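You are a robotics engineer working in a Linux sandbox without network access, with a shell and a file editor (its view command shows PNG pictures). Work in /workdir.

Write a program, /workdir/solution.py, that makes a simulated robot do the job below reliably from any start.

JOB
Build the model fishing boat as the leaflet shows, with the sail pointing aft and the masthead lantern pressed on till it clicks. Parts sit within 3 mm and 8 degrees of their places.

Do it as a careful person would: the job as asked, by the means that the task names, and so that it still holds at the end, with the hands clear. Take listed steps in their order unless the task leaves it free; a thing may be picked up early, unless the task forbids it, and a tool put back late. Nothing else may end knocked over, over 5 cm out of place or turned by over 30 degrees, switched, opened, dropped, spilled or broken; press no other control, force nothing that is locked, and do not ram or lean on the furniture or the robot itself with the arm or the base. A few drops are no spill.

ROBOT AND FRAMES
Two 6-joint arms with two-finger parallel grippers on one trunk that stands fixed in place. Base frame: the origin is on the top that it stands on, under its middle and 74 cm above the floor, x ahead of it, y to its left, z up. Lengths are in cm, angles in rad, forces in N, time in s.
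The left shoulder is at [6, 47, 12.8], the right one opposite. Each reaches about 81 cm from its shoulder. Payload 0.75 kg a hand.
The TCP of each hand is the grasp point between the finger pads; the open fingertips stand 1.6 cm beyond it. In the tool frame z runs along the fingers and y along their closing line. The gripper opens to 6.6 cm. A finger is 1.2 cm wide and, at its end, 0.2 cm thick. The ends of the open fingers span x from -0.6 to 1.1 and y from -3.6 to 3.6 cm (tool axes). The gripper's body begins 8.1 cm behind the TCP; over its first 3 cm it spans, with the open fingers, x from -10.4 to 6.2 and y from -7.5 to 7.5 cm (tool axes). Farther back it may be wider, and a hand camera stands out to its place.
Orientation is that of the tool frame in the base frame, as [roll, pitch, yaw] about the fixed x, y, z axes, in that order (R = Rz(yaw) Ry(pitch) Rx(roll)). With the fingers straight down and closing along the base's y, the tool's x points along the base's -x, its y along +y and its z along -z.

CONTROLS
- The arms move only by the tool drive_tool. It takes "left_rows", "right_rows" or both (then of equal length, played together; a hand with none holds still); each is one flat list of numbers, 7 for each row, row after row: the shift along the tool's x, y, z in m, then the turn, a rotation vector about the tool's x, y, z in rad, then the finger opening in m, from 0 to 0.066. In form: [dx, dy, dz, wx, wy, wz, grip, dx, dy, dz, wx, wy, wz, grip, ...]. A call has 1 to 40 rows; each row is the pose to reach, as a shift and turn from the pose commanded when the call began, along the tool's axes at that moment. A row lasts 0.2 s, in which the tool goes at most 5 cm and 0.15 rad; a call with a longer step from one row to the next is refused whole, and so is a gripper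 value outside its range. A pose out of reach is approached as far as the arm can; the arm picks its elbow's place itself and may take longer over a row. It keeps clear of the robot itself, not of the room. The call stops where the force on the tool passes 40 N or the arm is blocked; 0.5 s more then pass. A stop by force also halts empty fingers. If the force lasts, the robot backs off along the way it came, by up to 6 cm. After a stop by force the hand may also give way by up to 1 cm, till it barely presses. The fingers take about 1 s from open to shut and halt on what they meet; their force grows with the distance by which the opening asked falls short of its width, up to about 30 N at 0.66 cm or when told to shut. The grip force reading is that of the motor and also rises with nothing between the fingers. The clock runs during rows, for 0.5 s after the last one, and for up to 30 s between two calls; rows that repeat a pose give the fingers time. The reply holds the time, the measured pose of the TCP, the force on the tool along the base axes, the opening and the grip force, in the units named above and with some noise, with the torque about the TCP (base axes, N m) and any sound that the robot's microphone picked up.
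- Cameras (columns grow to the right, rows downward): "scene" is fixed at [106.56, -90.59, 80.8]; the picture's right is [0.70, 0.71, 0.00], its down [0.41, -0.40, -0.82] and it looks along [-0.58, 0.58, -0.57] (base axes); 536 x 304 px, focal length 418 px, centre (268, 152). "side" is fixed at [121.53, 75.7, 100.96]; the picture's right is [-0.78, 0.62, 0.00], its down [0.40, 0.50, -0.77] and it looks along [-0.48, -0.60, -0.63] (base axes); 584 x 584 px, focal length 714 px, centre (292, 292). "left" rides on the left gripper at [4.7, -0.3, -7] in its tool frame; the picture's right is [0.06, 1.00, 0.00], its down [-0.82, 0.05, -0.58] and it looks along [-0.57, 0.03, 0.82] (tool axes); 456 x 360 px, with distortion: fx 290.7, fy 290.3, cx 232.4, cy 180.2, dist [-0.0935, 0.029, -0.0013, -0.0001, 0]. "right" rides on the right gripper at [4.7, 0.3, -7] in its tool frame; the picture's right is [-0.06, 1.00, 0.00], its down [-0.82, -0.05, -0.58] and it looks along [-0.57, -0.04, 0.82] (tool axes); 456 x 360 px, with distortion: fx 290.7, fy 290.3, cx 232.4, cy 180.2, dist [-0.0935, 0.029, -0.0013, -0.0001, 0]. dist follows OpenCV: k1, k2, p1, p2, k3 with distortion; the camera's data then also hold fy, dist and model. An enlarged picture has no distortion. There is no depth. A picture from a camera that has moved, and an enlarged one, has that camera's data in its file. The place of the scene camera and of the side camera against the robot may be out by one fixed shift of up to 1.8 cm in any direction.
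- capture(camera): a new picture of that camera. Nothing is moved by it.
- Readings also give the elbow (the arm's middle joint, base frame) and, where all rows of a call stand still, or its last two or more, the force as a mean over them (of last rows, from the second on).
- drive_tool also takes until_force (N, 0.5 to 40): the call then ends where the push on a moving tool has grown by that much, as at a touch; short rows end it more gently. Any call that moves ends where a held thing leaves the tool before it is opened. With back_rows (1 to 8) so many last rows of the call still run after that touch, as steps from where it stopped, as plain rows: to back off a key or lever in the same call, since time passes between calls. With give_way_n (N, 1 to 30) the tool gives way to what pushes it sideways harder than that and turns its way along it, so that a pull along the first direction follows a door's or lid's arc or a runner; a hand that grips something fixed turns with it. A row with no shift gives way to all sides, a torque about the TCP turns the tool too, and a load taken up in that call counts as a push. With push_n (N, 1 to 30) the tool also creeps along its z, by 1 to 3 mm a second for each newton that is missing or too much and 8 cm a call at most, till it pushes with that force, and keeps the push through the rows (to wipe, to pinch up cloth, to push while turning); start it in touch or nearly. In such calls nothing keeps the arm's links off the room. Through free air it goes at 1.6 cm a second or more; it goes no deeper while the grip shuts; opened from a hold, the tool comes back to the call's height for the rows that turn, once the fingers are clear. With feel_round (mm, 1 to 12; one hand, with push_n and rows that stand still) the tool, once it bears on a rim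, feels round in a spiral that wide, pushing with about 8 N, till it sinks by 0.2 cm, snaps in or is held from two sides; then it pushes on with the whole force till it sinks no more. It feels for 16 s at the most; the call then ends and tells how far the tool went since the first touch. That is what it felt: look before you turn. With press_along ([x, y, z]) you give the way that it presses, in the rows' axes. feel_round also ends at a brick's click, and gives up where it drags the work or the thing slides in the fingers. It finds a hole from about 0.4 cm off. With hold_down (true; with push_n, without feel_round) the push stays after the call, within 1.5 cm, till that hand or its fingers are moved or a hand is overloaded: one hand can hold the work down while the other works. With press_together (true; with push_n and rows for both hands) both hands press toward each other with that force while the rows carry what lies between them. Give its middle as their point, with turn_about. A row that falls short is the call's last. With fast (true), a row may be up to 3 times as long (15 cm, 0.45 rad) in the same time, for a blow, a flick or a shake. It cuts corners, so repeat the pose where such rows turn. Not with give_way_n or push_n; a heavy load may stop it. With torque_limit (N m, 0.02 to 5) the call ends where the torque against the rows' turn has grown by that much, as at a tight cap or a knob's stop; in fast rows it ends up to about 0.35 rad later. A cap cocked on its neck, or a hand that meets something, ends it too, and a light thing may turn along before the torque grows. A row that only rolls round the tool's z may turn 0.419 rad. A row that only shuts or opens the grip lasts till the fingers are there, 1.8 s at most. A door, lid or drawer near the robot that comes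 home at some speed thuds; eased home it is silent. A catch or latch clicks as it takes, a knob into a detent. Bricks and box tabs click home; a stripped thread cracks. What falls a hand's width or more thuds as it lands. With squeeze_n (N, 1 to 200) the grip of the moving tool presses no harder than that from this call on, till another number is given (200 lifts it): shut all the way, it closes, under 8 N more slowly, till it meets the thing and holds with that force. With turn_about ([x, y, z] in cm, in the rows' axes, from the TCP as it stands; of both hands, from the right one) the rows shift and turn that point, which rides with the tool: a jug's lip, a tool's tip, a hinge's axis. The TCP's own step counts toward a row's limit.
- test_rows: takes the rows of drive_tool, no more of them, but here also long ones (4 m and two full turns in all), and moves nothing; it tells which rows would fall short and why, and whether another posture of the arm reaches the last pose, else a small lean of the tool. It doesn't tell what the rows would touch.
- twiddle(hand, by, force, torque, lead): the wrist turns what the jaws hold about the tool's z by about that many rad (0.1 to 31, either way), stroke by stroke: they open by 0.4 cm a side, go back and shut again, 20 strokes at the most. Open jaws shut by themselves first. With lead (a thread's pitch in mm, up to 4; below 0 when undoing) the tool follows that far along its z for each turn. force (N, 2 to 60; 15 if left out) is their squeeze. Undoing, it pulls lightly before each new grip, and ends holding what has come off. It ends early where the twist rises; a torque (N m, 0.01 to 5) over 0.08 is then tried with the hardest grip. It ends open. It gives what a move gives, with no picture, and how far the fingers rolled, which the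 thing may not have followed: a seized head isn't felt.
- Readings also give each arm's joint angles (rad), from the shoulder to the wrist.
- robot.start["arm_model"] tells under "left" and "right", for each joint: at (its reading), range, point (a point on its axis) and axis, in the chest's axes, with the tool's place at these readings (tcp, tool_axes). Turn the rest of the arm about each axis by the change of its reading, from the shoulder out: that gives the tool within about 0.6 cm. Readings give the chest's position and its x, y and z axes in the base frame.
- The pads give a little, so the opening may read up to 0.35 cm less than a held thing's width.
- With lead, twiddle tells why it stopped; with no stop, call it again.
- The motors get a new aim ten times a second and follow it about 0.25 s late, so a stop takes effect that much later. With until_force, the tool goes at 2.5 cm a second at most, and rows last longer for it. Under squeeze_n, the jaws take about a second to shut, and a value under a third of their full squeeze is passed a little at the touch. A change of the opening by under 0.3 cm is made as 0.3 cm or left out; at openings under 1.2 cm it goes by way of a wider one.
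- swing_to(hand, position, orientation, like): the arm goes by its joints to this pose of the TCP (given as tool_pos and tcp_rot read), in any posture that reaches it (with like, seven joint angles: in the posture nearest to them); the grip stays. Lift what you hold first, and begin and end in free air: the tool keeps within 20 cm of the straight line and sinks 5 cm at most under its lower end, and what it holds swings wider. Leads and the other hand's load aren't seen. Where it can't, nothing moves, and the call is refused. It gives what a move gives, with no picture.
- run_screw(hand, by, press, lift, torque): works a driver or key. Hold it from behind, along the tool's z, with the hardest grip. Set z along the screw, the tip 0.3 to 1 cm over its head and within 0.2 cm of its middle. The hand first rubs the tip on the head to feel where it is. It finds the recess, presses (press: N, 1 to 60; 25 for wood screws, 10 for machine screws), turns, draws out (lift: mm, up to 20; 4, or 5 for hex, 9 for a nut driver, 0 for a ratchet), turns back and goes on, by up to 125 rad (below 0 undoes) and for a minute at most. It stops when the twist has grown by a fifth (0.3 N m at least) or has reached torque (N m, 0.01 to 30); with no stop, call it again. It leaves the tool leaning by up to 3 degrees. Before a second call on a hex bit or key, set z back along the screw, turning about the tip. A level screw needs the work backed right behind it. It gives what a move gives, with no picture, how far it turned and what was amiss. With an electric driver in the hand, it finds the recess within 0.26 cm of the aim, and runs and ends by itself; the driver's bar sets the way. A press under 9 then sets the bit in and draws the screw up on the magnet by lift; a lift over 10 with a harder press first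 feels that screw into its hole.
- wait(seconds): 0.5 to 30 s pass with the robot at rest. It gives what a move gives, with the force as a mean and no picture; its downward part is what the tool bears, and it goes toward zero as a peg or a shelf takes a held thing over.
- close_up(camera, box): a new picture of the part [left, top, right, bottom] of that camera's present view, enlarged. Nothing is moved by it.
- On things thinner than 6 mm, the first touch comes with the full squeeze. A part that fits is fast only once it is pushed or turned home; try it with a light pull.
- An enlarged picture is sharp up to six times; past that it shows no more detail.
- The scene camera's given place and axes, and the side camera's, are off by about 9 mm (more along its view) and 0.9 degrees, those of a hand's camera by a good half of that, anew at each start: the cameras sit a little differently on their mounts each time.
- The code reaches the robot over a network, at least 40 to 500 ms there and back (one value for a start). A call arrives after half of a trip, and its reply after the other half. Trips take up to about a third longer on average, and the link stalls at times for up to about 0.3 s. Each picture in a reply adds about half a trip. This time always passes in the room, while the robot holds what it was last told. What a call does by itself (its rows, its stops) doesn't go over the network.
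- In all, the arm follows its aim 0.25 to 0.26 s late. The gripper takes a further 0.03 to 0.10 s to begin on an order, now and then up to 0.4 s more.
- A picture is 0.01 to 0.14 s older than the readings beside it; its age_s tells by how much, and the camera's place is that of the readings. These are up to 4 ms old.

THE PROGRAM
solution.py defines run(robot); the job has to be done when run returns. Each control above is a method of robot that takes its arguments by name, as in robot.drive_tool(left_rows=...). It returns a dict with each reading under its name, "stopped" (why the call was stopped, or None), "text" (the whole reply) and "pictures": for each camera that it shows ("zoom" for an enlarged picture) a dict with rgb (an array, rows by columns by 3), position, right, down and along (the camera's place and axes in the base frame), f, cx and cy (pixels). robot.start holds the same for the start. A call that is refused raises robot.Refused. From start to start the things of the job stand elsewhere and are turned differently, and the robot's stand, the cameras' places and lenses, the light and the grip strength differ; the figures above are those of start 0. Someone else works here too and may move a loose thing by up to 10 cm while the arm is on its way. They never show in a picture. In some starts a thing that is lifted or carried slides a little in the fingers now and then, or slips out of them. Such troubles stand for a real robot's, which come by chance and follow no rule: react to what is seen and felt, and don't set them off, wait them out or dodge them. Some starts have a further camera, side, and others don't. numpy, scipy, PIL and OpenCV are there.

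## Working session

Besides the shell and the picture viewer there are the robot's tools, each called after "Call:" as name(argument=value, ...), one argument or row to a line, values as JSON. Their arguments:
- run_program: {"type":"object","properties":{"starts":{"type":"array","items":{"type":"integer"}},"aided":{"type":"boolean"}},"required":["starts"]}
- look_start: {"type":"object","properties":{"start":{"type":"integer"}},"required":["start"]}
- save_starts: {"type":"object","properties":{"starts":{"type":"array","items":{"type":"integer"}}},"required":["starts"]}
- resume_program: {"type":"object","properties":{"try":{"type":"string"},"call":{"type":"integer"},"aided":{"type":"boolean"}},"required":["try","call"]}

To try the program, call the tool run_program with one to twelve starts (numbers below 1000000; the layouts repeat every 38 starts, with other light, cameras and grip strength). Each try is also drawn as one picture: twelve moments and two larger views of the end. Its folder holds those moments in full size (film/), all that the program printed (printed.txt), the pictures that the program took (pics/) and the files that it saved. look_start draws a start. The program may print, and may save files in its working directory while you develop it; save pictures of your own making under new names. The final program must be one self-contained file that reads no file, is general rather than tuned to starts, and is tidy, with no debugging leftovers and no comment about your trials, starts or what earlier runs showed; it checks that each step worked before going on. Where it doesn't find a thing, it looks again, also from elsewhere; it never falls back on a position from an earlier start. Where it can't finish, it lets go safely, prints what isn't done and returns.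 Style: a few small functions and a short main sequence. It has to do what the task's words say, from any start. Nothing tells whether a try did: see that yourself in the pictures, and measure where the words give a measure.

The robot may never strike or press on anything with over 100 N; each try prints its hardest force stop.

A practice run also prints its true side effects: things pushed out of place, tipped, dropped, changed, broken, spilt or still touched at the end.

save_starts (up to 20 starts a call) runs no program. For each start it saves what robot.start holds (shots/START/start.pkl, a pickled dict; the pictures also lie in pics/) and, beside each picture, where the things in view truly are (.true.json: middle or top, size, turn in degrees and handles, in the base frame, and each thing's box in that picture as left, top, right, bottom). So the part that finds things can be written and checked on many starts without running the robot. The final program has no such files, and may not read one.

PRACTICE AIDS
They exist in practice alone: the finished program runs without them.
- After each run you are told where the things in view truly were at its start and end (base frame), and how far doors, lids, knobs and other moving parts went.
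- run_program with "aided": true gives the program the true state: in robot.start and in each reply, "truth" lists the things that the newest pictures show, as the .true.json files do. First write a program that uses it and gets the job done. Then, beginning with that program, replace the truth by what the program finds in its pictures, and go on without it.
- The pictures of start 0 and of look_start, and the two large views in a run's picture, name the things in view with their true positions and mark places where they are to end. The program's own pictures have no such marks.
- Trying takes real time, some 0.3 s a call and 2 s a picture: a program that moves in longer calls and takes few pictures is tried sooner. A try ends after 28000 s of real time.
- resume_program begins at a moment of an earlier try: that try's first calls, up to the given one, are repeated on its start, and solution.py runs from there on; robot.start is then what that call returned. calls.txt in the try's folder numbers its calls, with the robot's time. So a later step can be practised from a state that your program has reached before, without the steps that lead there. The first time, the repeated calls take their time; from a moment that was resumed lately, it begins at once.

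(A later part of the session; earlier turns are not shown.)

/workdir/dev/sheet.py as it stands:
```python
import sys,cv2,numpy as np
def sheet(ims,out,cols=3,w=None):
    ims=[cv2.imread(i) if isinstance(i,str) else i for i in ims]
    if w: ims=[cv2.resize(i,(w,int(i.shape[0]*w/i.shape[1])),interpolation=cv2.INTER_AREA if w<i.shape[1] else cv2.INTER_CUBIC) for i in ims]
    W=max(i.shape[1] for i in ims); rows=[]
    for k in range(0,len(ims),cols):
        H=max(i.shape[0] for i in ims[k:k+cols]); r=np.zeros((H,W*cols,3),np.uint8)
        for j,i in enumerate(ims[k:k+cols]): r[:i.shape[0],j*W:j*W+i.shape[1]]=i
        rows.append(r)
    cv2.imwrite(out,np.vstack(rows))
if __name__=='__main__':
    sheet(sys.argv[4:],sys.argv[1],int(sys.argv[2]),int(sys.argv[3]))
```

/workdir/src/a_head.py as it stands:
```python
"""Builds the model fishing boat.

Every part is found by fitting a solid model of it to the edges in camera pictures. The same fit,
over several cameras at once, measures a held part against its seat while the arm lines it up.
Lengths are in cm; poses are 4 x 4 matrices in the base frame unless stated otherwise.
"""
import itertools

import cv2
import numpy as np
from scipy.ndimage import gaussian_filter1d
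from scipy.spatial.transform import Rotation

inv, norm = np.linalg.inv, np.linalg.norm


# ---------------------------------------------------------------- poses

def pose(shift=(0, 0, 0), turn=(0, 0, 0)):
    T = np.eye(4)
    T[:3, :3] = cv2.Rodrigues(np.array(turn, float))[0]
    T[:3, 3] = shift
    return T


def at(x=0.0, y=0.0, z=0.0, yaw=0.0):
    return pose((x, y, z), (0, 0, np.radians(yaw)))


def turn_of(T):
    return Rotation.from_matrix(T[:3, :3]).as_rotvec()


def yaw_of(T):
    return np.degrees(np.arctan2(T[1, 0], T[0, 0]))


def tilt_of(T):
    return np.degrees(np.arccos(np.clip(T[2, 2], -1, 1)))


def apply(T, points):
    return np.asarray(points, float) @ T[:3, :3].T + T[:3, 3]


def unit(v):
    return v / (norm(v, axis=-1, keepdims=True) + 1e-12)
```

```bash
cd /workdir && cat dev/pmodels.py dev/load.py dev/P.json
```

```text
WOOD,DECK,WHITE,CREAM=(170,120,80),(175,135,80),(190,185,178),(185,160,105)
RED,GREEN,YELLOW,BLUE,ORANGE=(150,30,22),(20,115,50),(170,115,10),(25,60,110),(200,85,25)
TEAL,BRASS,BROWN,DARK,GRIP=(65,115,105),(125,85,15),(70,45,35),(22,22,24),(30,28,28)
P=dict(dz=6.2,rh=.3,rw=.3,rb=-.1,pl=1.1,sq_x=-13.6,sq_w=1.7,sq_h=2.0,sq_i=1.05,fp_x=-10.1,fp_r=.4,fp_h=1.6,d1=-5.97,d2=-3.36,d_r=.3,d_top=12.3,
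 h_x=2.2,h_l=3.5,h_w=4.5,h_t=.4,h_h=.7,m_x=7.2,m_r=.93,m_h=2.0,m_i=.6,m_b=.08,c_x=11.3,c_r=.27,c_h=1.1,bev=.08,st_l=25,st_w=8.5,st_h=1.0,st_x=0.)
for i,(x,y) in enumerate([(-15.6,2.55),(-15,3.6),(-13.3,4.5),(-10.1,5.1),(-4.2,5.5),(2.9,5.45),(7.4,4.8),(11.05,3.5),(13.5,2.1),(15.7,0.15)]): P[f'ox{i}']=x; P[f'oy{i}']=y
P.update(cab_l=6.,cab_w=5.,cab_h=2.4,cab_x1=-1.3,cab_x2=1.3,cab_r=.35,cab_px=1.8,cab_pz=1.3,cab_pr=.5,cab_pt=.05,
 wh_l=4.6,wh_w=4.,wh_h=2.8,wh_x1=-1.3,wh_x2=1.3,wh_r=.35,wh_sx=1.35,wh_sw=1.05,wh_z0=1.2,wh_z1=2.35,wh_ex=.9,wh_ew=1.4,
 rf_l=6.6,rf_w=5.4,rf_h=1.3,rf_bx=-1.5,rf_br=.5,rf_bh=2.3,rf_lx=2.1,rf_ly=1.8,rf_lr=.25,rf_lh=2.2,
 fu_r=1.2,fu_h=5.2,fu_b0=4.1,fu_b1=5.05,fu_i=.95,fu_br=1.21,
 la_r=.7,la_b=.3,la_s=1.45,la_t=.42,la_h=1.8,la_br=.71,
 bu_r=1.5,bu_s=.22,bu_t=1.2,bu_h=1.0,bu_i=.6,bu_j=.85,
 fm_r=.55,fm_s=8.5,fm_t=.3,fm_h=12.,fm_tb=.1,
 ho_r=1.45,ho_h=1.8,ho_i=.7,hs_w=2.8,hs_h=1.8,
 sa_r=.55,sa_h=11.,sa_f=1.0,sa_fh=2.,sa_t=.3,sa_x0=-5.2,sa_z0=3.5,sa_x1=-2.5,sa_z1=8.5,sa_z2=10.,sa_z3=3.5,sa_b=.1,
 ha_l=3.6,ha_w=4.6,ha_z=.6,ha_h=1.7,ha_pl=2.5,ha_pw=3.5,ha_sx=.9,ha_sw=.4,ha_sh=1.8,ha_sl=4.65,
 ca_r=1.2,ca_a=1.35,ca_w=.85,ca_b=1.65,ca_c=1.95,ca_d=2.25,ca_t=1.15,ca_h=2.6,ca_u=1.05,
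 ba_r=1.3,ba_h=1.4,ba_0=.5,ba_1=.9,ba_i=.38,ba_b=.08,
 ml_r=.8,ml_0=.55,ml_1=1.2,ml_s=1.45,ml_t=.25,ml_h=2.1,
 tr_l=20.,tr_w=26.,tr_h=1.2,tr_c=1.5,
 fi_x0=-.6,fi_x1=.6,fi_t=.2,fi_z=1.6,fi_X0=-1.8,fi_X1=1.8,fi_T=2.6,fi_y=0.,fi_Y=0.)
def inset(o,w):
    o=np.array(o); d=unit(np.roll(o,-1,0)-o); n=d[:,::-1]*(-1,1); m=np.roll(n,1,0)
    return o+w*(n+m)/(1+(n*m).sum(1))[:,None]
def wall(solids,yaw,dist):
    return moved(solids,at(yaw=yaw)@at(y=-dist)@pose(turn=(np.pi/2,0,0)))
def make(name,P,width=6.6):
    class p: pass
    p=p(); p.__dict__=P
    if name=='hull':
        half=[(P[f'ox{i}'],P[f'oy{i}']) for i in range(10)]
        o=np.array([(x,-y) for x,y in half]+half[::-1]); n=inset(o,p.rw); z=p.dz; m=inset(o,.12)
        s=loft(ring(m*(.9,.8),z-3),ring(m,z-.1),TEAL,False)+loft(ring(m,z-.1),ring(m,z),DECK,False)
        for i in range(20):
            q=[o[i-1],o[i],n[i],n[i-1]]
            if i==10: q=[o[9],o[10],(n[9]+n[10])/2]
            s+=loft(ring(q,z+p.rb),ring(q,z+p.rh),WHITE)
        s+=block(p.st_l,p.st_w,0,p.st_h,DARK,p.st_x)+loft(ring(m*(.75,.3),1.5),ring(m*(.9,.8),z-3),BROWN,False)
        s+=block(p.sq_w,p.sq_w,z,z+p.sq_h,BRASS,p.sq_x)+block(p.sq_i,p.sq_i,z,z+p.sq_h+.004,DARK,p.sq_x)
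        s+=rod(p.fp_r,z,z+p.fp_h,WOOD,p.fp_x,bevel=p.bev)+rod(p.c_r,z,z+p.c_h,WOOD,p.c_x,bevel=p.bev)
        for x in(p.d1,p.d2): s+=rod(p.d_r,z,p.d_top,WOOD,x,bevel=p.bev)
        for k in(-1,1): s+=block(p.h_t,p.h_w,z,z+p.h_h,BROWN,p.h_x+k*(p.h_l-p.h_t)/2)+block(p.h_l,p.h_t,z,z+p.h_h,BROWN,p.h_x,k*(p.h_w-p.h_t)/2)
        s+=rod(p.m_r,z,z+p.m_h,BRASS,p.m_x,bevel=p.m_b)+rod(p.m_i,z,z+p.m_h+.004,DARK,p.m_x)
        ends={0:(-15.2,15),1:(-15.2,13.7),2:(-15.2,12.2),3:(-14.4,10.3),4:(-12,7)}
        return Shape(s,[((ends[abs(k)][0],k*p.pl,z+.005),(ends[abs(k)][1],k*p.pl,z+.005)) for k in range(-4,5)])
    if name=='cabin':
        s=block(p.cab_l,p.cab_w,0,p.cab_h,WHITE)
        for x in(p.cab_x1,p.cab_x2): s+=rod(p.cab_r,-.004,p.cab_h+.004,DARK,x)
        for yaw in(0,180):
            for k in(-1,0,1): s+=wall(rod(p.cab_pr,0,p.cab_pt,DARK,k*p.cab_px,p.cab_pz),yaw,p.cab_w/2)
    if name=='wheelhouse':
        s=block(p.wh_l,p.wh_w,0,p.wh_h,CREAM)
        for x in(p.wh_x1,p.wh_x2): s+=rod(p.wh_r,-.004,p.wh_h+.004,DARK,x)
        for yaw in(0,180):
            for k in(-1,0,1): s+=wall(block(p.wh_sw,p.wh_z1-p.wh_z0,0,.03,DARK,k*p.wh_sx,(p.wh_z0+p.wh_z1)/2),yaw,p.wh_w/2)
            for k in(-1,1): s+=wall(block(p.wh_ew,p.wh_z1-p.wh_z0,0,.03,DARK,k*p.wh_ex,(p.wh_z0+p.wh_z1)/2),yaw+90,p.wh_l/2)
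    if name=='roof':
        s=block(p.rf_l,p.rf_w,0,p.rf_h,RED)+rod(p.rf_br,p.rf_h,p.rf_bh,WOOD,p.rf_bx,bevel=p.bev)
        for k in(-1,1): s+=rod(p.rf_lr,p.rf_h,p.rf_lh,WOOD,p.rf_lx,k*p.rf_ly,bevel=p.bev)
    if name=='funnel': s=rod(p.fu_r,0,p.fu_h,YELLOW)+rod(p.fu_br,p.fu_b0,p.fu_b1,DARK)+rod(p.fu_i,5,p.fu_h+.004,DARK)
    if name in('red','green'): s=rod(p.la_br,0,p.la_b,BRASS)+lathe([(p.la_r,p.la_b),(p.la_r,p.la_s),(p.la_t,p.la_h)],RED if name=='red' else GREEN)
    if name=='buoy':
        s=[]; pr=[(p.bu_j,0),(p.bu_t,0),(p.bu_r,p.bu_s),(p.bu_r,p.bu_h-p.bu_s),(p.bu_t,p.bu_h),(p.bu_j,p.bu_h),(p.bu_i,p.bu_h-p.bu_s),(p.bu_i,p.bu_s)][::-1]
        sec=[(r,0,z) for r,z in pr]
        for k in range(24): s+=loft(apply(at(yaw=15*k),sec),apply(at(yaw=15*k+15),sec),ORANGE)
    if name=='foremast': s=rod(p.fm_r,0,p.fm_s,WOOD)+rod(p.fm_t,p.fm_s,p.fm_h,WOOD,bevel=p.fm_tb)
    if name=='holder': s=rod(p.ho_r,0,p.ho_h,WOOD,bevel=.08)
    if name=='sholder': s=block(p.hs_w,p.hs_w,0,p.hs_h,WOOD)
    if name=='sail':
        o=[(-.4,p.sa_z3),(-.4,p.sa_z2),(p.sa_x1,p.sa_z1),(p.sa_x0,p.sa_z0)]
        s=block(p.sa_f,p.sa_f,0,p.sa_fh,WOOD)+rod(p.sa_r,p.sa_fh,p.sa_h,WOOD,bevel=p.sa_b)+wall(loft(ring(o,-p.sa_t/2),ring(o,p.sa_t/2),(140,55,20)),0,0)
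    if name=='hatch':
        s=block(p.ha_pl,p.ha_pw,0,p.ha_z,BROWN)+block(p.ha_l,p.ha_w,p.ha_z,p.ha_h,BLUE)
        for k in(-1,1): s+=block(p.ha_sw,p.ha_sl,p.ha_h,p.ha_sh,(15,25,50),k*p.ha_sx)
    if name=='capstan': s=lathe([(p.ca_r,0),(p.ca_r,p.ca_a),(p.ca_w,p.ca_b),(p.ca_w,p.ca_c),(p.ca_t,p.ca_d),(p.ca_u,p.ca_h)],DARK)
    if name=='barrel': s=rod(p.ba_r,0,p.ba_h,WHITE,bevel=p.ba_b)+rod(p.ba_r+.01,p.ba_0,p.ba_1,BLUE)+rod(p.ba_i,-.004,p.ba_h+.004,DARK)
    if name=='lantern': s=lathe([(p.ml_r,0),(p.ml_r,p.ml_s),(p.ml_t,p.ml_h)],BRASS)+rod(p.ml_r+.01,p.ml_0,p.ml_1,CREAM)
    if name=='tray':
        o=[(i*(p.tr_l/2-p.tr_c)+p.tr_c*np.cos(a),j*(p.tr_w/2-p.tr_c)+p.tr_c*np.sin(a)) for k,(i,j) in enumerate(((1,1),(-1,1),(-1,-1),(1,-1))) for a in np.pi/2*(k+np.linspace(0,1,5))]
        s=loft(ring(o,0),ring(o,.49),TEAL,False); n=inset(o,.4)
        for i in range(20): q=[o[i-1],o[i],n[i],n[i-1]]; s+=loft(ring(q,.5),ring(q,p.tr_h),TEAL)
    if name=='fingers':
        s=[]
        for k in(1,-1):
            w=width/2
            lo=[(p.fi_X1,k*(w+p.fi_T),-6),(p.fi_X0,k*(w+p.fi_T),-6),(p.fi_X0,k*(w+p.fi_Y),-6),(p.fi_X1,k*(w+p.fi_Y),-6)]
            hi=[(p.fi_x1,k*(w+p.fi_t),p.fi_z),(p.fi_x0,k*(w+p.fi_t),p.fi_z),(p.fi_x0,k*(w+p.fi_y),p.fi_z),(p.fi_x1,k*(w+p.fi_y),p.fi_z)]
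            s+=loft(lo[::k],hi[::k],GRIP)
    return Shape(s)
NAMES={'model boat hull':'hull','cabin block':'cabin','wheelhouse block':'wheelhouse','wheelhouse roof':'roof','boat funnel':'funnel','red side lantern':'red','green side lantern':'green','model lifebuoy':'buoy','foremast':'foremast','mizzen sail':'sail','hatch cover':'hatch','model capstan':'capstan','lookout barrel':'barrel','masthead lantern':'lantern','teal parts tray':'tray'}
def true_pose(t):
    n=NAMES[t['name']]; T=at(*t['centre'][:2],0 if n in('hull','tray') else .5,t['yaw'])
    return T@at(2.45)@pose(turn=(0,-.03,0)) if n=='sail' else T
def draw(view,outs,scale=2):
    im=cv2.resize(view.rgb[:,:,::-1].astype(np.uint8),None,fx=scale,fy=scale,interpolation=cv2.INTER_CUBIC)
    for o in outs:
        if o.view is view and len(o.points):
            for p,s in zip(o.pixels()[0],o.support):
                cv2.circle(im,tuple(np.int32(((p+.5)*scale-.5)*16)),12,(0,255,0) if s>.4 else (255,0,255),-1,cv2.LINE_AA,4)
    return im
def coarse(outs,reach,shrink=2):
    """best common pixel shift of outlines of one view"""
    v=outs[0].view; outs=[o for o in outs if len(o.points)]
    px=np.vstack([o.pixels()[0][~o.is_line] for o in outs]); nn=np.vstack([o.pixels()[1][~o.is_line] for o in outs])
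    im=cv2.GaussianBlur(cv2.resize(v.rgb,None,fx=1/shrink,fy=1/shrink,interpolation=cv2.INTER_AREA),(0,0),.7)
    gx,gy=cv2.Sobel(im,-1,1,0)/8,cv2.Sobel(im,-1,0,1)/8
    xx,yy,xy=(gx*gx).sum(2),(gy*gy).sum(2),(gx*gy).sum(2); e=xx+yy+(0.04*(im.mean(2)+40))**2
    r=int(reach/shrink); F=np.pad(np.dstack([(xx-yy)/e,2*xy/e]),((r+1,r+1),(r+1,r+1),(0,0)))
    S=0
    for (x,y),(a,b) in zip(np.int32((px+.5)/shrink)+1,nn): S=S+F[y:y+2*r+1,x:x+2*r+1]@np.float32([a*a-b*b,2*a*b])
    j,i=np.unravel_index(S.argmax(),S.shape)
    return np.array([i-r,j-r])*shrink,S.max()/len(px),px.mean(0)
def aim(view,at_px,shift):
    a=unit(np.r_[(at_px-view.centre)/view.focal,1]); b=unit(np.r_[(at_px+shift-view.centre)/view.focal,1])
    view.camera.local=view.camera.local@pose(turn=np.cross(b,a))
import sys,pickle,json,time,os
os.environ['OMP_NUM_THREADS']=os.environ['OPENBLAS_NUM_THREADS']='1'
sys.path.insert(0,'/workdir/dev')
for f in ('src/a_head.py','src/b_shape.py','src/d_fit.py','dev/pmodels.py'): exec(compile(open('/workdir/'+f).read(),f,'exec'))
from sheet import sheet
np.set_printoptions(precision=3,suppress=True,linewidth=200)
if os.path.exists('/workdir/dev/P.json'): P.update(json.load(open('/workdir/dev/P.json')))
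{"dz": 6.192111017991482, "rh": 0.055460058851480365, "rw": 0.404879604908978, "rb": -0.052078530920482716, "pl": 1.0999988830072676, "sq_x": -13.409440575489905, "sq_w": 1.6208916968988976, "sq_h": 1.7501036717836704, "sq_i": 1.0028542311664537, "fp_x": -9.894707753827657, "fp_r": 0.3899725088249027, "fp_h": 1.5965807077942213, "d1": -5.798292141975171, "d2": -3.199313624094073, "d_r": 0.2917320348587746, "d_top": 12.29999997454949, "h_x": 2.4017082793265967, "h_l": 3.4470951350882078, "h_w": 4.435860998801869, "h_t": 0.37258512429312823, "h_h": 0.7540672461954715, "m_x": 7.400561666665155, "m_r": 0.9474160939099652, "m_h": 1.710510495381103, "m_i": 0.6, "m_b": -0.00943807630753544, "c_x": 11.478593006867099, "c_r": 0.2754760010193763, "c_h": 1.046433503892003, "bev": 0.10107555948851124, "st_l": 24.83728529244299, "st_w": 8.328684023068238, "st_h": 1.186975823674093, "st_x": 0.027094275850677346, "ox0": -15.711390487472372, "oy0": 2.624217479535339, "ox1": -14.944489721592378, "oy1": 3.749704721659181, "ox2": -13.10876325956023, "oy2": 4.67946326390239, "ox3": -10.150234239833926, "oy3": 5.288808100300771, "ox4": -4.1475845232406385, "oy4": 5.700738315008072, "ox5": 2.9234174193278997, "oy5": 5.613238100682318, "ox6": 7.583502419561518, "oy6": 4.8951448628911844, "ox7": 11.151435857261408, "oy7": 3.6631808573556013, "ox8": 13.695570724173807, "oy8": 2.143822724058884, "ox9": 15.736939738163409, "oy9": 0.2751820187460157, "cab_l": 6.01124378668755, "cab_w": 5.018901086496882, "cab_h": 2.3414149105300623, "cab_x1": -1.295547004528738, "cab_x2": 1.299171750056893, "cab_r": 0.3213861420884593, "cab_px": 1.804201280959013, "cab_pz": 1.144361847931024, "cab_pr": 0.4620567715084526, "cab_pt": 0.015431707556223728, "wh_l": 4.61440003543288, "wh_w": 4.001401767281708, "wh_h": 2.7501382137763017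, "wh_x1": -1.3042739994186279, "wh_x2": 1.2941875380050878, "wh_r": 0.32292570513207286, "wh_sx": 1.3069926147996498, "wh_sw": 0.9875696459818525, "wh_z0": 1.2845315401380004, "wh_z1": 2.356144109839053, "wh_ex": 0.9025392423175378, "wh_ew": 1.372841784000239, "rf_l": 6.590565202546403, "rf_w": 5.377778911656364, "rf_h": 1.1283153698073072, "rf_bx": -1.5073183981526541, "rf_br": 0.5028527499305302, "rf_bh": 2.2651074175543386, "rf_lx": 2.0967702468605753, "rf_ly": 1.6986398190365724, "rf_lr": 0.2518824819415183, "rf_lh": 2.0838706095632977, "fu_r": 1.204339732176413, "fu_h": 5.149839267754158, "fu_b0": 3.984067371214937, "fu_b1": 5.0462374868986695, "fu_i": 0.9395757619784046, "fu_br": 1.2154442662912606, "la_r": 0.6832831892178446, "la_b": 0.2590196171600623, "la_s": 1.467223005971457, "la_t": 0.388465370391008, "la_h": 1.7865256901456619, "la_br": 0.7066165224049357, "bu_r": 1.499940189703248, "bu_s": 0.17652361317510343, "bu_t": 1.2689859386337174, "bu_h": 0.998928652446122, "bu_i": 0.5299186146210048, "bu_j": 0.6911973963962135, "fm_r": 0.6088096512597337, "fm_s": 7.76229755402064, "fm_t": 0.3559026106332245, "fm_h": 11.793743771916914, "fm_tb": 0.27093564009260246, "ho_r": 1.5081644146262538, "ho_h": 1.4032619452374266, "ho_i": 0.7, "hs_w": 2.65688903314227, "hs_h": 1.7497111059850128, "sa_r": 0.6028807217962632, "sa_h": 11.111183295211642, "sa_f": 1.0790280402223955, "sa_fh": 1.7788013043101722, "sa_t": 0.35106527380843505, "sa_x0": -5.2119910896185875, "sa_z0": 3.594567280043026, "sa_x1": -2.8205535560202146, "sa_z1": 8.378104171666235, "sa_z2": 9.750793903257899, "sa_z3": 3.2442693385439227, "sa_b": 0.007991076728860451, "ha_l": 3.549781221968751, "ha_w": 4.508439220060135, "ha_z": 0.7190940850346682, "ha_h": 1.7564006313026646, "ha_pl": 2.57265655690132, "ha_pw":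 3.5353399951521025, "ha_sx": 0.9995970569468109, "ha_sw": 0.4334975741893072, "ha_sh": 1.843827545712867, "ha_sl": 4.616429030084695, "ca_r": 1.1902569306339157, "ca_a": 1.3062584799952235, "ca_w": 0.8710758100078912, "ca_b": 1.6213368317305963, "ca_c": 1.9295531779129178, "ca_d": 2.173243748861542, "ca_t": 1.1936576397371286, "ca_h": 2.584210160419118, "ca_u": 1.1020356618811313, "ba_r": 1.3129391774770454, "ba_h": 1.3056597828015934, "ba_0": 0.48861850927206296, "ba_1": 0.8543258578545322, "ba_i": 0.3687989958092531, "ba_b": 0.0005690450347287439, "ml_r": 0.8099118269961144, "ml_0": 0.45896552338087027, "ml_1": 1.289622588840662, "ml_s": 1.4474146689674128, "ml_t": 0.3453372841275645, "ml_h": 2.020636216534541, "tr_l": 19.95477558656648, "tr_w": 25.950521239810346, "tr_h": 1.0375572808585882, "tr_c": 1.0854109118551536, "fi_x0": -0.6, "fi_x1": 0.6, "fi_t": 0.2, "fi_z": 1.6, "fi_X0": -1.8, "fi_X1": 1.8, "fi_T": 2.6, "fi_y": 0.0, "fi_Y": 0.0}
```

```bash
cd /workdir && cat dev/kin.py dev/base1.py; cat solution.py | tail -80
```

```text
import numpy as np
from scipy.spatial.transform import Rotation as Rot
def rz(a): c,s=np.cos(a),np.sin(a); return np.array([[c,-s,0],[s,c,0],[0,0,1]])
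class Chain:
    def __init__(s,m,chest=(0,0,12.8)):
        k=[0,1,3,4,5,6]
        s.at=np.array(m['at'])[k]; s.pt=np.array(m['point'])[k]+chest; s.ax=np.array(m['axis'])[k]; s.ax/=np.linalg.norm(s.ax,axis=1)[:,None]
        s.T=np.eye(4); s.T[:3,:3]=Rot.from_matrix(np.array(m['tool_axes']).T).as_matrix(); s.T[:3,3]=np.array(m['tcp'])+chest
        s.range=np.array(m['range'])[k]
    def fk(s,q):
        T=np.eye(4); P=[];Ax=[]
        for i in range(6):
            P.append(T[:3,:3]@s.pt[i]+T[:3,3]); Ax.append(T[:3,:3]@s.ax[i])
            M=np.eye(4); M[:3,:3]=Rot.from_rotvec(s.ax[i]*(q[i]-s.at[i])).as_matrix(); M[:3,3]=s.pt[i]-M[:3,:3]@s.pt[i]; T=T@M
        T=T@s.T; Ax=np.array(Ax)
        return T,np.vstack([np.cross(Ax,T[:3,3]-P).T,Ax.T])
    def ik(s,T,q):
        q=np.array(q,float)
        for _ in range(30):
            F,J=s.fk(q); e=np.r_[T[:3,3]-F[:3,3],Rot.from_matrix(T[:3,:3]@F[:3,:3].T).as_rotvec()]
            W=np.array([1,1,1,20,20,20.]); Jw=J*W[:,None]
            d=np.linalg.solve(Jw.T@Jw+1e-2*np.eye(6),Jw.T@(e*W)); q+=d*min(1,0.3/max(abs(d).max(),1e-9))
            if abs(d).max()<1e-6: break
        return q
def pose(r,h):
    T=np.eye(4); T[:3,:3]=Rot.from_euler('xyz',r[h+'_tcp_rot']).as_matrix(); T[:3,3]=r[h+'_tool_pos']; return T
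def joints(r,h): return np.array(r[h+'_joint angles'])[[0,1,3,4,5,6]]
import pickle,time,cv2
LOG=[]
def tool(p,yaw,pitch=0):
    T=np.eye(4); T[:3,3]=p
    T[:3,:3]=(Rot.from_euler('z',yaw,degrees=True)*Rot.from_euler('y',-pitch,degrees=True)).as_matrix()@np.diag([-1.,1,-1]); return T
class Arm:
    def __init__(s,robot,h):
        s.r=robot; s.h=h; s.last=robot.start; s.grip=6.6; s.c=Chain(robot.start['arm_model'][h]); s.cmd=pose(s.last,h)
    def log(s,kind,r,**kw):
        s.last=r; LOG.append(dict(kind=kind,hand=s.h,cmd=s.cmd.copy(),r={k:v for k,v in r.items() if k!='pictures'},**kw))
    def swing(s,T):
        r=s.r.swing_to(hand=s.h,position=T[:3,3].tolist(),orientation=Rot.from_matrix(T[:3,:3]).as_euler('xyz').tolist())
        s.cmd=T.copy(); s.log('swing',r); return r
    def path(s,Ts,tag='',**kw):
        rows=[]
        for T in Ts:
            D=np.linalg.inv(s.cmd)@T; rows+=[*(D[:3,3]/100),*Rot.from_matrix(D[:3,:3]).as_rotvec(),s.grip/100]
        r=s.r.drive_tool(**{s.h+'_rows':[float(v) for v in rows]},**kw)
        s.cmd=Ts[-1].copy(); s.log('drive',r,tag=tag); return r
    def go(s,T,grip=None,step=3.,hold=0,**kw):
        if grip is not None: s.grip=grip
        D=np.linalg.inv(s.cmd)@T; w=Rot.from_matrix(D[:3,:3]).as_rotvec()
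        n=int(max(1,np.ceil(np.linalg.norm(D[:3,3])/step),np.ceil(np.linalg.norm(w)/0.13))); Ts=[]
        for k in list(range(1,n+1))+[n]*hold:
            M=np.eye(4); M[:3,3]=D[:3,3]*k/n; M[:3,:3]=Rot.from_rotvec(w*k/n).as_matrix(); Ts.append(s.cmd@M)
        return s.path(Ts,**kw)
    def show(s,tag=''):
        P=pose(s.last,s.h); r=s.last; h=s.h
        print(tag,h,np.round(s.cmd[:3,3],2),'err',np.round((P-s.cmd)[:3,3],2),np.round(np.degrees(Rot.from_matrix(P[:3,:3]@s.cmd[:3,:3].T).as_rotvec()),2),r['stopped'],r[h+'_contact_force'],r[h+'_gripper_width'],r[h+'_grasp_force'],r['time_s'])
    def pic(s,cam=None,box=None,tag=''):
        cam=cam or s.h
        r=s.r.capture(camera=cam) if box is None else s.r.close_up(camera=cam,box=[float(b) for b in box])
        p=r['pictures'][cam if box is None else 'zoom']; s.truth=r.get('truth')
        LOG.append(dict(kind='pic',cam=cam,tag=tag,p=p,box=box,truth=r.get('truth'),r={k:v for k,v in s.last.items() if k!='pictures'}))
        return p
    def zoom(s,cam,p,X,rad,tag=''):
        v=np.array(X)-p['position']; z=v@p['along']
        u=p['cx']+p['f']*(v@p['right'])/z; w=p['cy']+p['f']*(v@p['down'])/z; r=max(p['f']*rad/z,p['rgb'].shape[0]/12)
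        H,W=p['rgb'].shape[:2]
        if not(0<u<W and 0<w<H): return
        try: return s.pic(cam,[max(u-r,0),max(w-r,0),min(u+r,W),min(w+r,H)],tag)
        except s.r.Refused as e: print('refused',e)
def save(): pickle.dump(LOG,open('log.pkl','wb'))
        r=s.r.drive_tool(**{s.h+'_rows':[float(v) for v in rows]},**kw)
        s.cmd=Ts[-1].copy(); s.log('drive',r,tag=tag); return r
    def go(s,T,grip=None,step=3.,hold=0,**kw):
        if grip is not None: s.grip=grip
        D=np.linalg.inv(s.cmd)@T; w=Rot.from_matrix(D[:3,:3]).as_rotvec()
        n=int(max(1,np.ceil(np.linalg.norm(D[:3,3])/step),np.ceil(np.linalg.norm(w)/0.13))); Ts=[]
        for k in list(range(1,n+1))+[n]*hold:
            M=np.eye(4); M[:3,3]=D[:3,3]*k/n; M[:3,:3]=Rot.from_rotvec(w*k/n).as_matrix(); Ts.append(s.cmd@M)
        return s.path(Ts,**kw)
    def show(s,tag=''):
        P=pose(s.last,s.h); r=s.last; h=s.h
        print(tag,h,np.round(s.cmd[:3,3],2),'err',np.round((P-s.cmd)[:3,3],2),np.round(np.degrees(Rot.from_matrix(P[:3,:3]@s.cmd[:3,:3].T).as_rotvec()),2),r['stopped'],r[h+'_contact_force'],r[h+'_gripper_width'],r[h+'_grasp_force'],r['time_s'])
    def pic(s,cam=None,box=None,tag=''):
        cam=cam or s.h
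        r=s.r.capture(camera=cam) if box is None else s.r.close_up(camera=cam,box=[float(b) for b in box])
        p=r['pictures'][cam if box is None else 'zoom']; s.truth=r.get('truth')
        LOG.append(dict(kind='pic',cam=cam,tag=tag,p=p,box=box,truth=r.get('truth'),r={k:v for k,v in s.last.items() if k!='pictures'}))
        return p
    def zoom(s,cam,p,X,rad,tag=''):
        v=np.array(X)-p['position']; z=v@p['along']
        u=p['cx']+p['f']*(v@p['right'])/z; w=p['cy']+p['f']*(v@p['down'])/z; r=max(p['f']*rad/z,p['rgb'].shape[0]/12)
        H,W=p['rgb'].shape[:2]
        if not(0<u<W and 0<w<H): return
        try: return s.pic(cam,[max(u-r,0),max(w-r,0),min(u+r,W),min(w+r,H)],tag)
        except s.r.Refused as e: print('refused',e)
def save(): pickle.dump(LOG,open('log.pkl','wb'))
def friction(robot):
    a=Arm(robot,'right')
    r=a.swing(tool([60,-45,18],0,25)); print(r['text']); a.show()
    q0=a.c.ik(a.cmd,joints(a.last,'right'))
    F=lambda q:a.c.fk(q)[0]
    q=q0.copy()
    for n in (1,3,8):
        for sg in (1,-1,-1,1):
            d=sg*np.array([.04,.04,-.08,.06,.06,.06])*(0.7 if n==1 else 1)
            a.path([F(q+d*k/n) for k in range(1,n+1)],tag=f'big{n}'); q+=d
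            if n==3: a.log('wait',robot.wait(seconds=2),tag='wait')
    for sg in [1]*6+[-1]*24+[1]*24:
        d=sg*np.array([.0015,.0015,-.003,.003,.003,.003])
        q+=d; a.path([F(q)],tag='small')
def geometry(robot,T):
    R=Arm(robot,'right'); L=Arm(robot,'left')
    R.swing(tool([36,-50,25],0,10)); L.swing(tool([36,50,25],0,10))
    for cam in('side','scene'):
        p=R.pic(cam,tag='all')
        R.zoom(cam,p,T['model boat hull'],16,'model boat hull')
    p=R.pic('side',tag='all')
    for n in T:
        if n not in('boat leaflet','teal parts tray','model boat hull'): R.zoom('side',p,T[n],7 if 'fore' in n or 'sail' in n else 3,n)
    tr=T['wheelhouse roof']+[0,4,0]; tl=T['hatch cover']+[0,4.5,0]
    for arm,c,names,yaws in((R,tr,list(T)[1:8],(35,-25)),(L,tl,list(T)[8:14],(-75,-45))):
        for yaw,pitch,dist,z in((yaws[0],25,15,12),(yaws[1],0,9,20)):
            arm.go(tool([c[0]-dist*np.cos(np.radians(yaw)),c[1]-dist*np.sin(np.radians(yaw)),20],yaw,pitch))
            arm.go(tool([c[0]-dist*np.cos(np.radians(yaw)),c[1]-dist*np.sin(np.radians(yaw)),z],yaw,pitch),hold=2); arm.show()
            p=arm.pic(tag='tray')
            for n in names: arm.zoom(arm.h,p,T[n],7.5 if 'fore' in n or 'sail' in n else 5.0 if 'block' in n or 'roof' in n else 4,n)
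    H=T['model boat hull']
    for arm,views,home in((R,[([38,-18,18],45,25),([49,-22,22],85,5),([35,-8,24],10,0)],[36,-50,25]),(L,[([40,14,16],-60,30),([47,16,24],-85,5)],[36,50,25])):
        for P,yaw,pitch in views:
            arm.go(tool([*P[:2],24],yaw,pitch)); arm.go(tool(P,yaw,pitch),hold=2); arm.show()
            p=arm.pic(tag='model boat hull')
            for dy in(-10,-2,8): arm.zoom(arm.h,p,H+[0,dy,2],6,'model boat hull')
        arm.go(tool(home,0,10))
def push(robot,T):
    R=Arm(robot,'right'); H=T['model boat hull']
    R.swing(tool([H[0]-9.5,H[1]-7,20],30,10)); R.go(R.cmd,grip=0,hold=4); R.show()
    R.go(tool([H[0]-9.5,H[1]-7,6.2],30,10),step=1.5); R.show(); R.pic('side')
    for k in range(1,11):
        R.go(tool([H[0]-9.5+.6*k,H[1]-7,6.2],30,10),step=.2); R.show()
        if k%2==0: R.pic('side'); print([t for t in R.truth if 'hull' in t['name']])
        if R.last['stopped']: break
    R.go(tool([H[0]-9.5,H[1]-7,20],30,10))
def run(robot):
    T={t['name']:np.array(t['centre']) for t in robot.start['truth']}
    t0=time.time(); x=T['cabin block'][0]
    try:
        if x==47.8: geometry(robot,T)
        elif x==44.5: friction(robot)
        else: push(robot,T)
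    finally: save(); print(t0,time.time()-t0)
```

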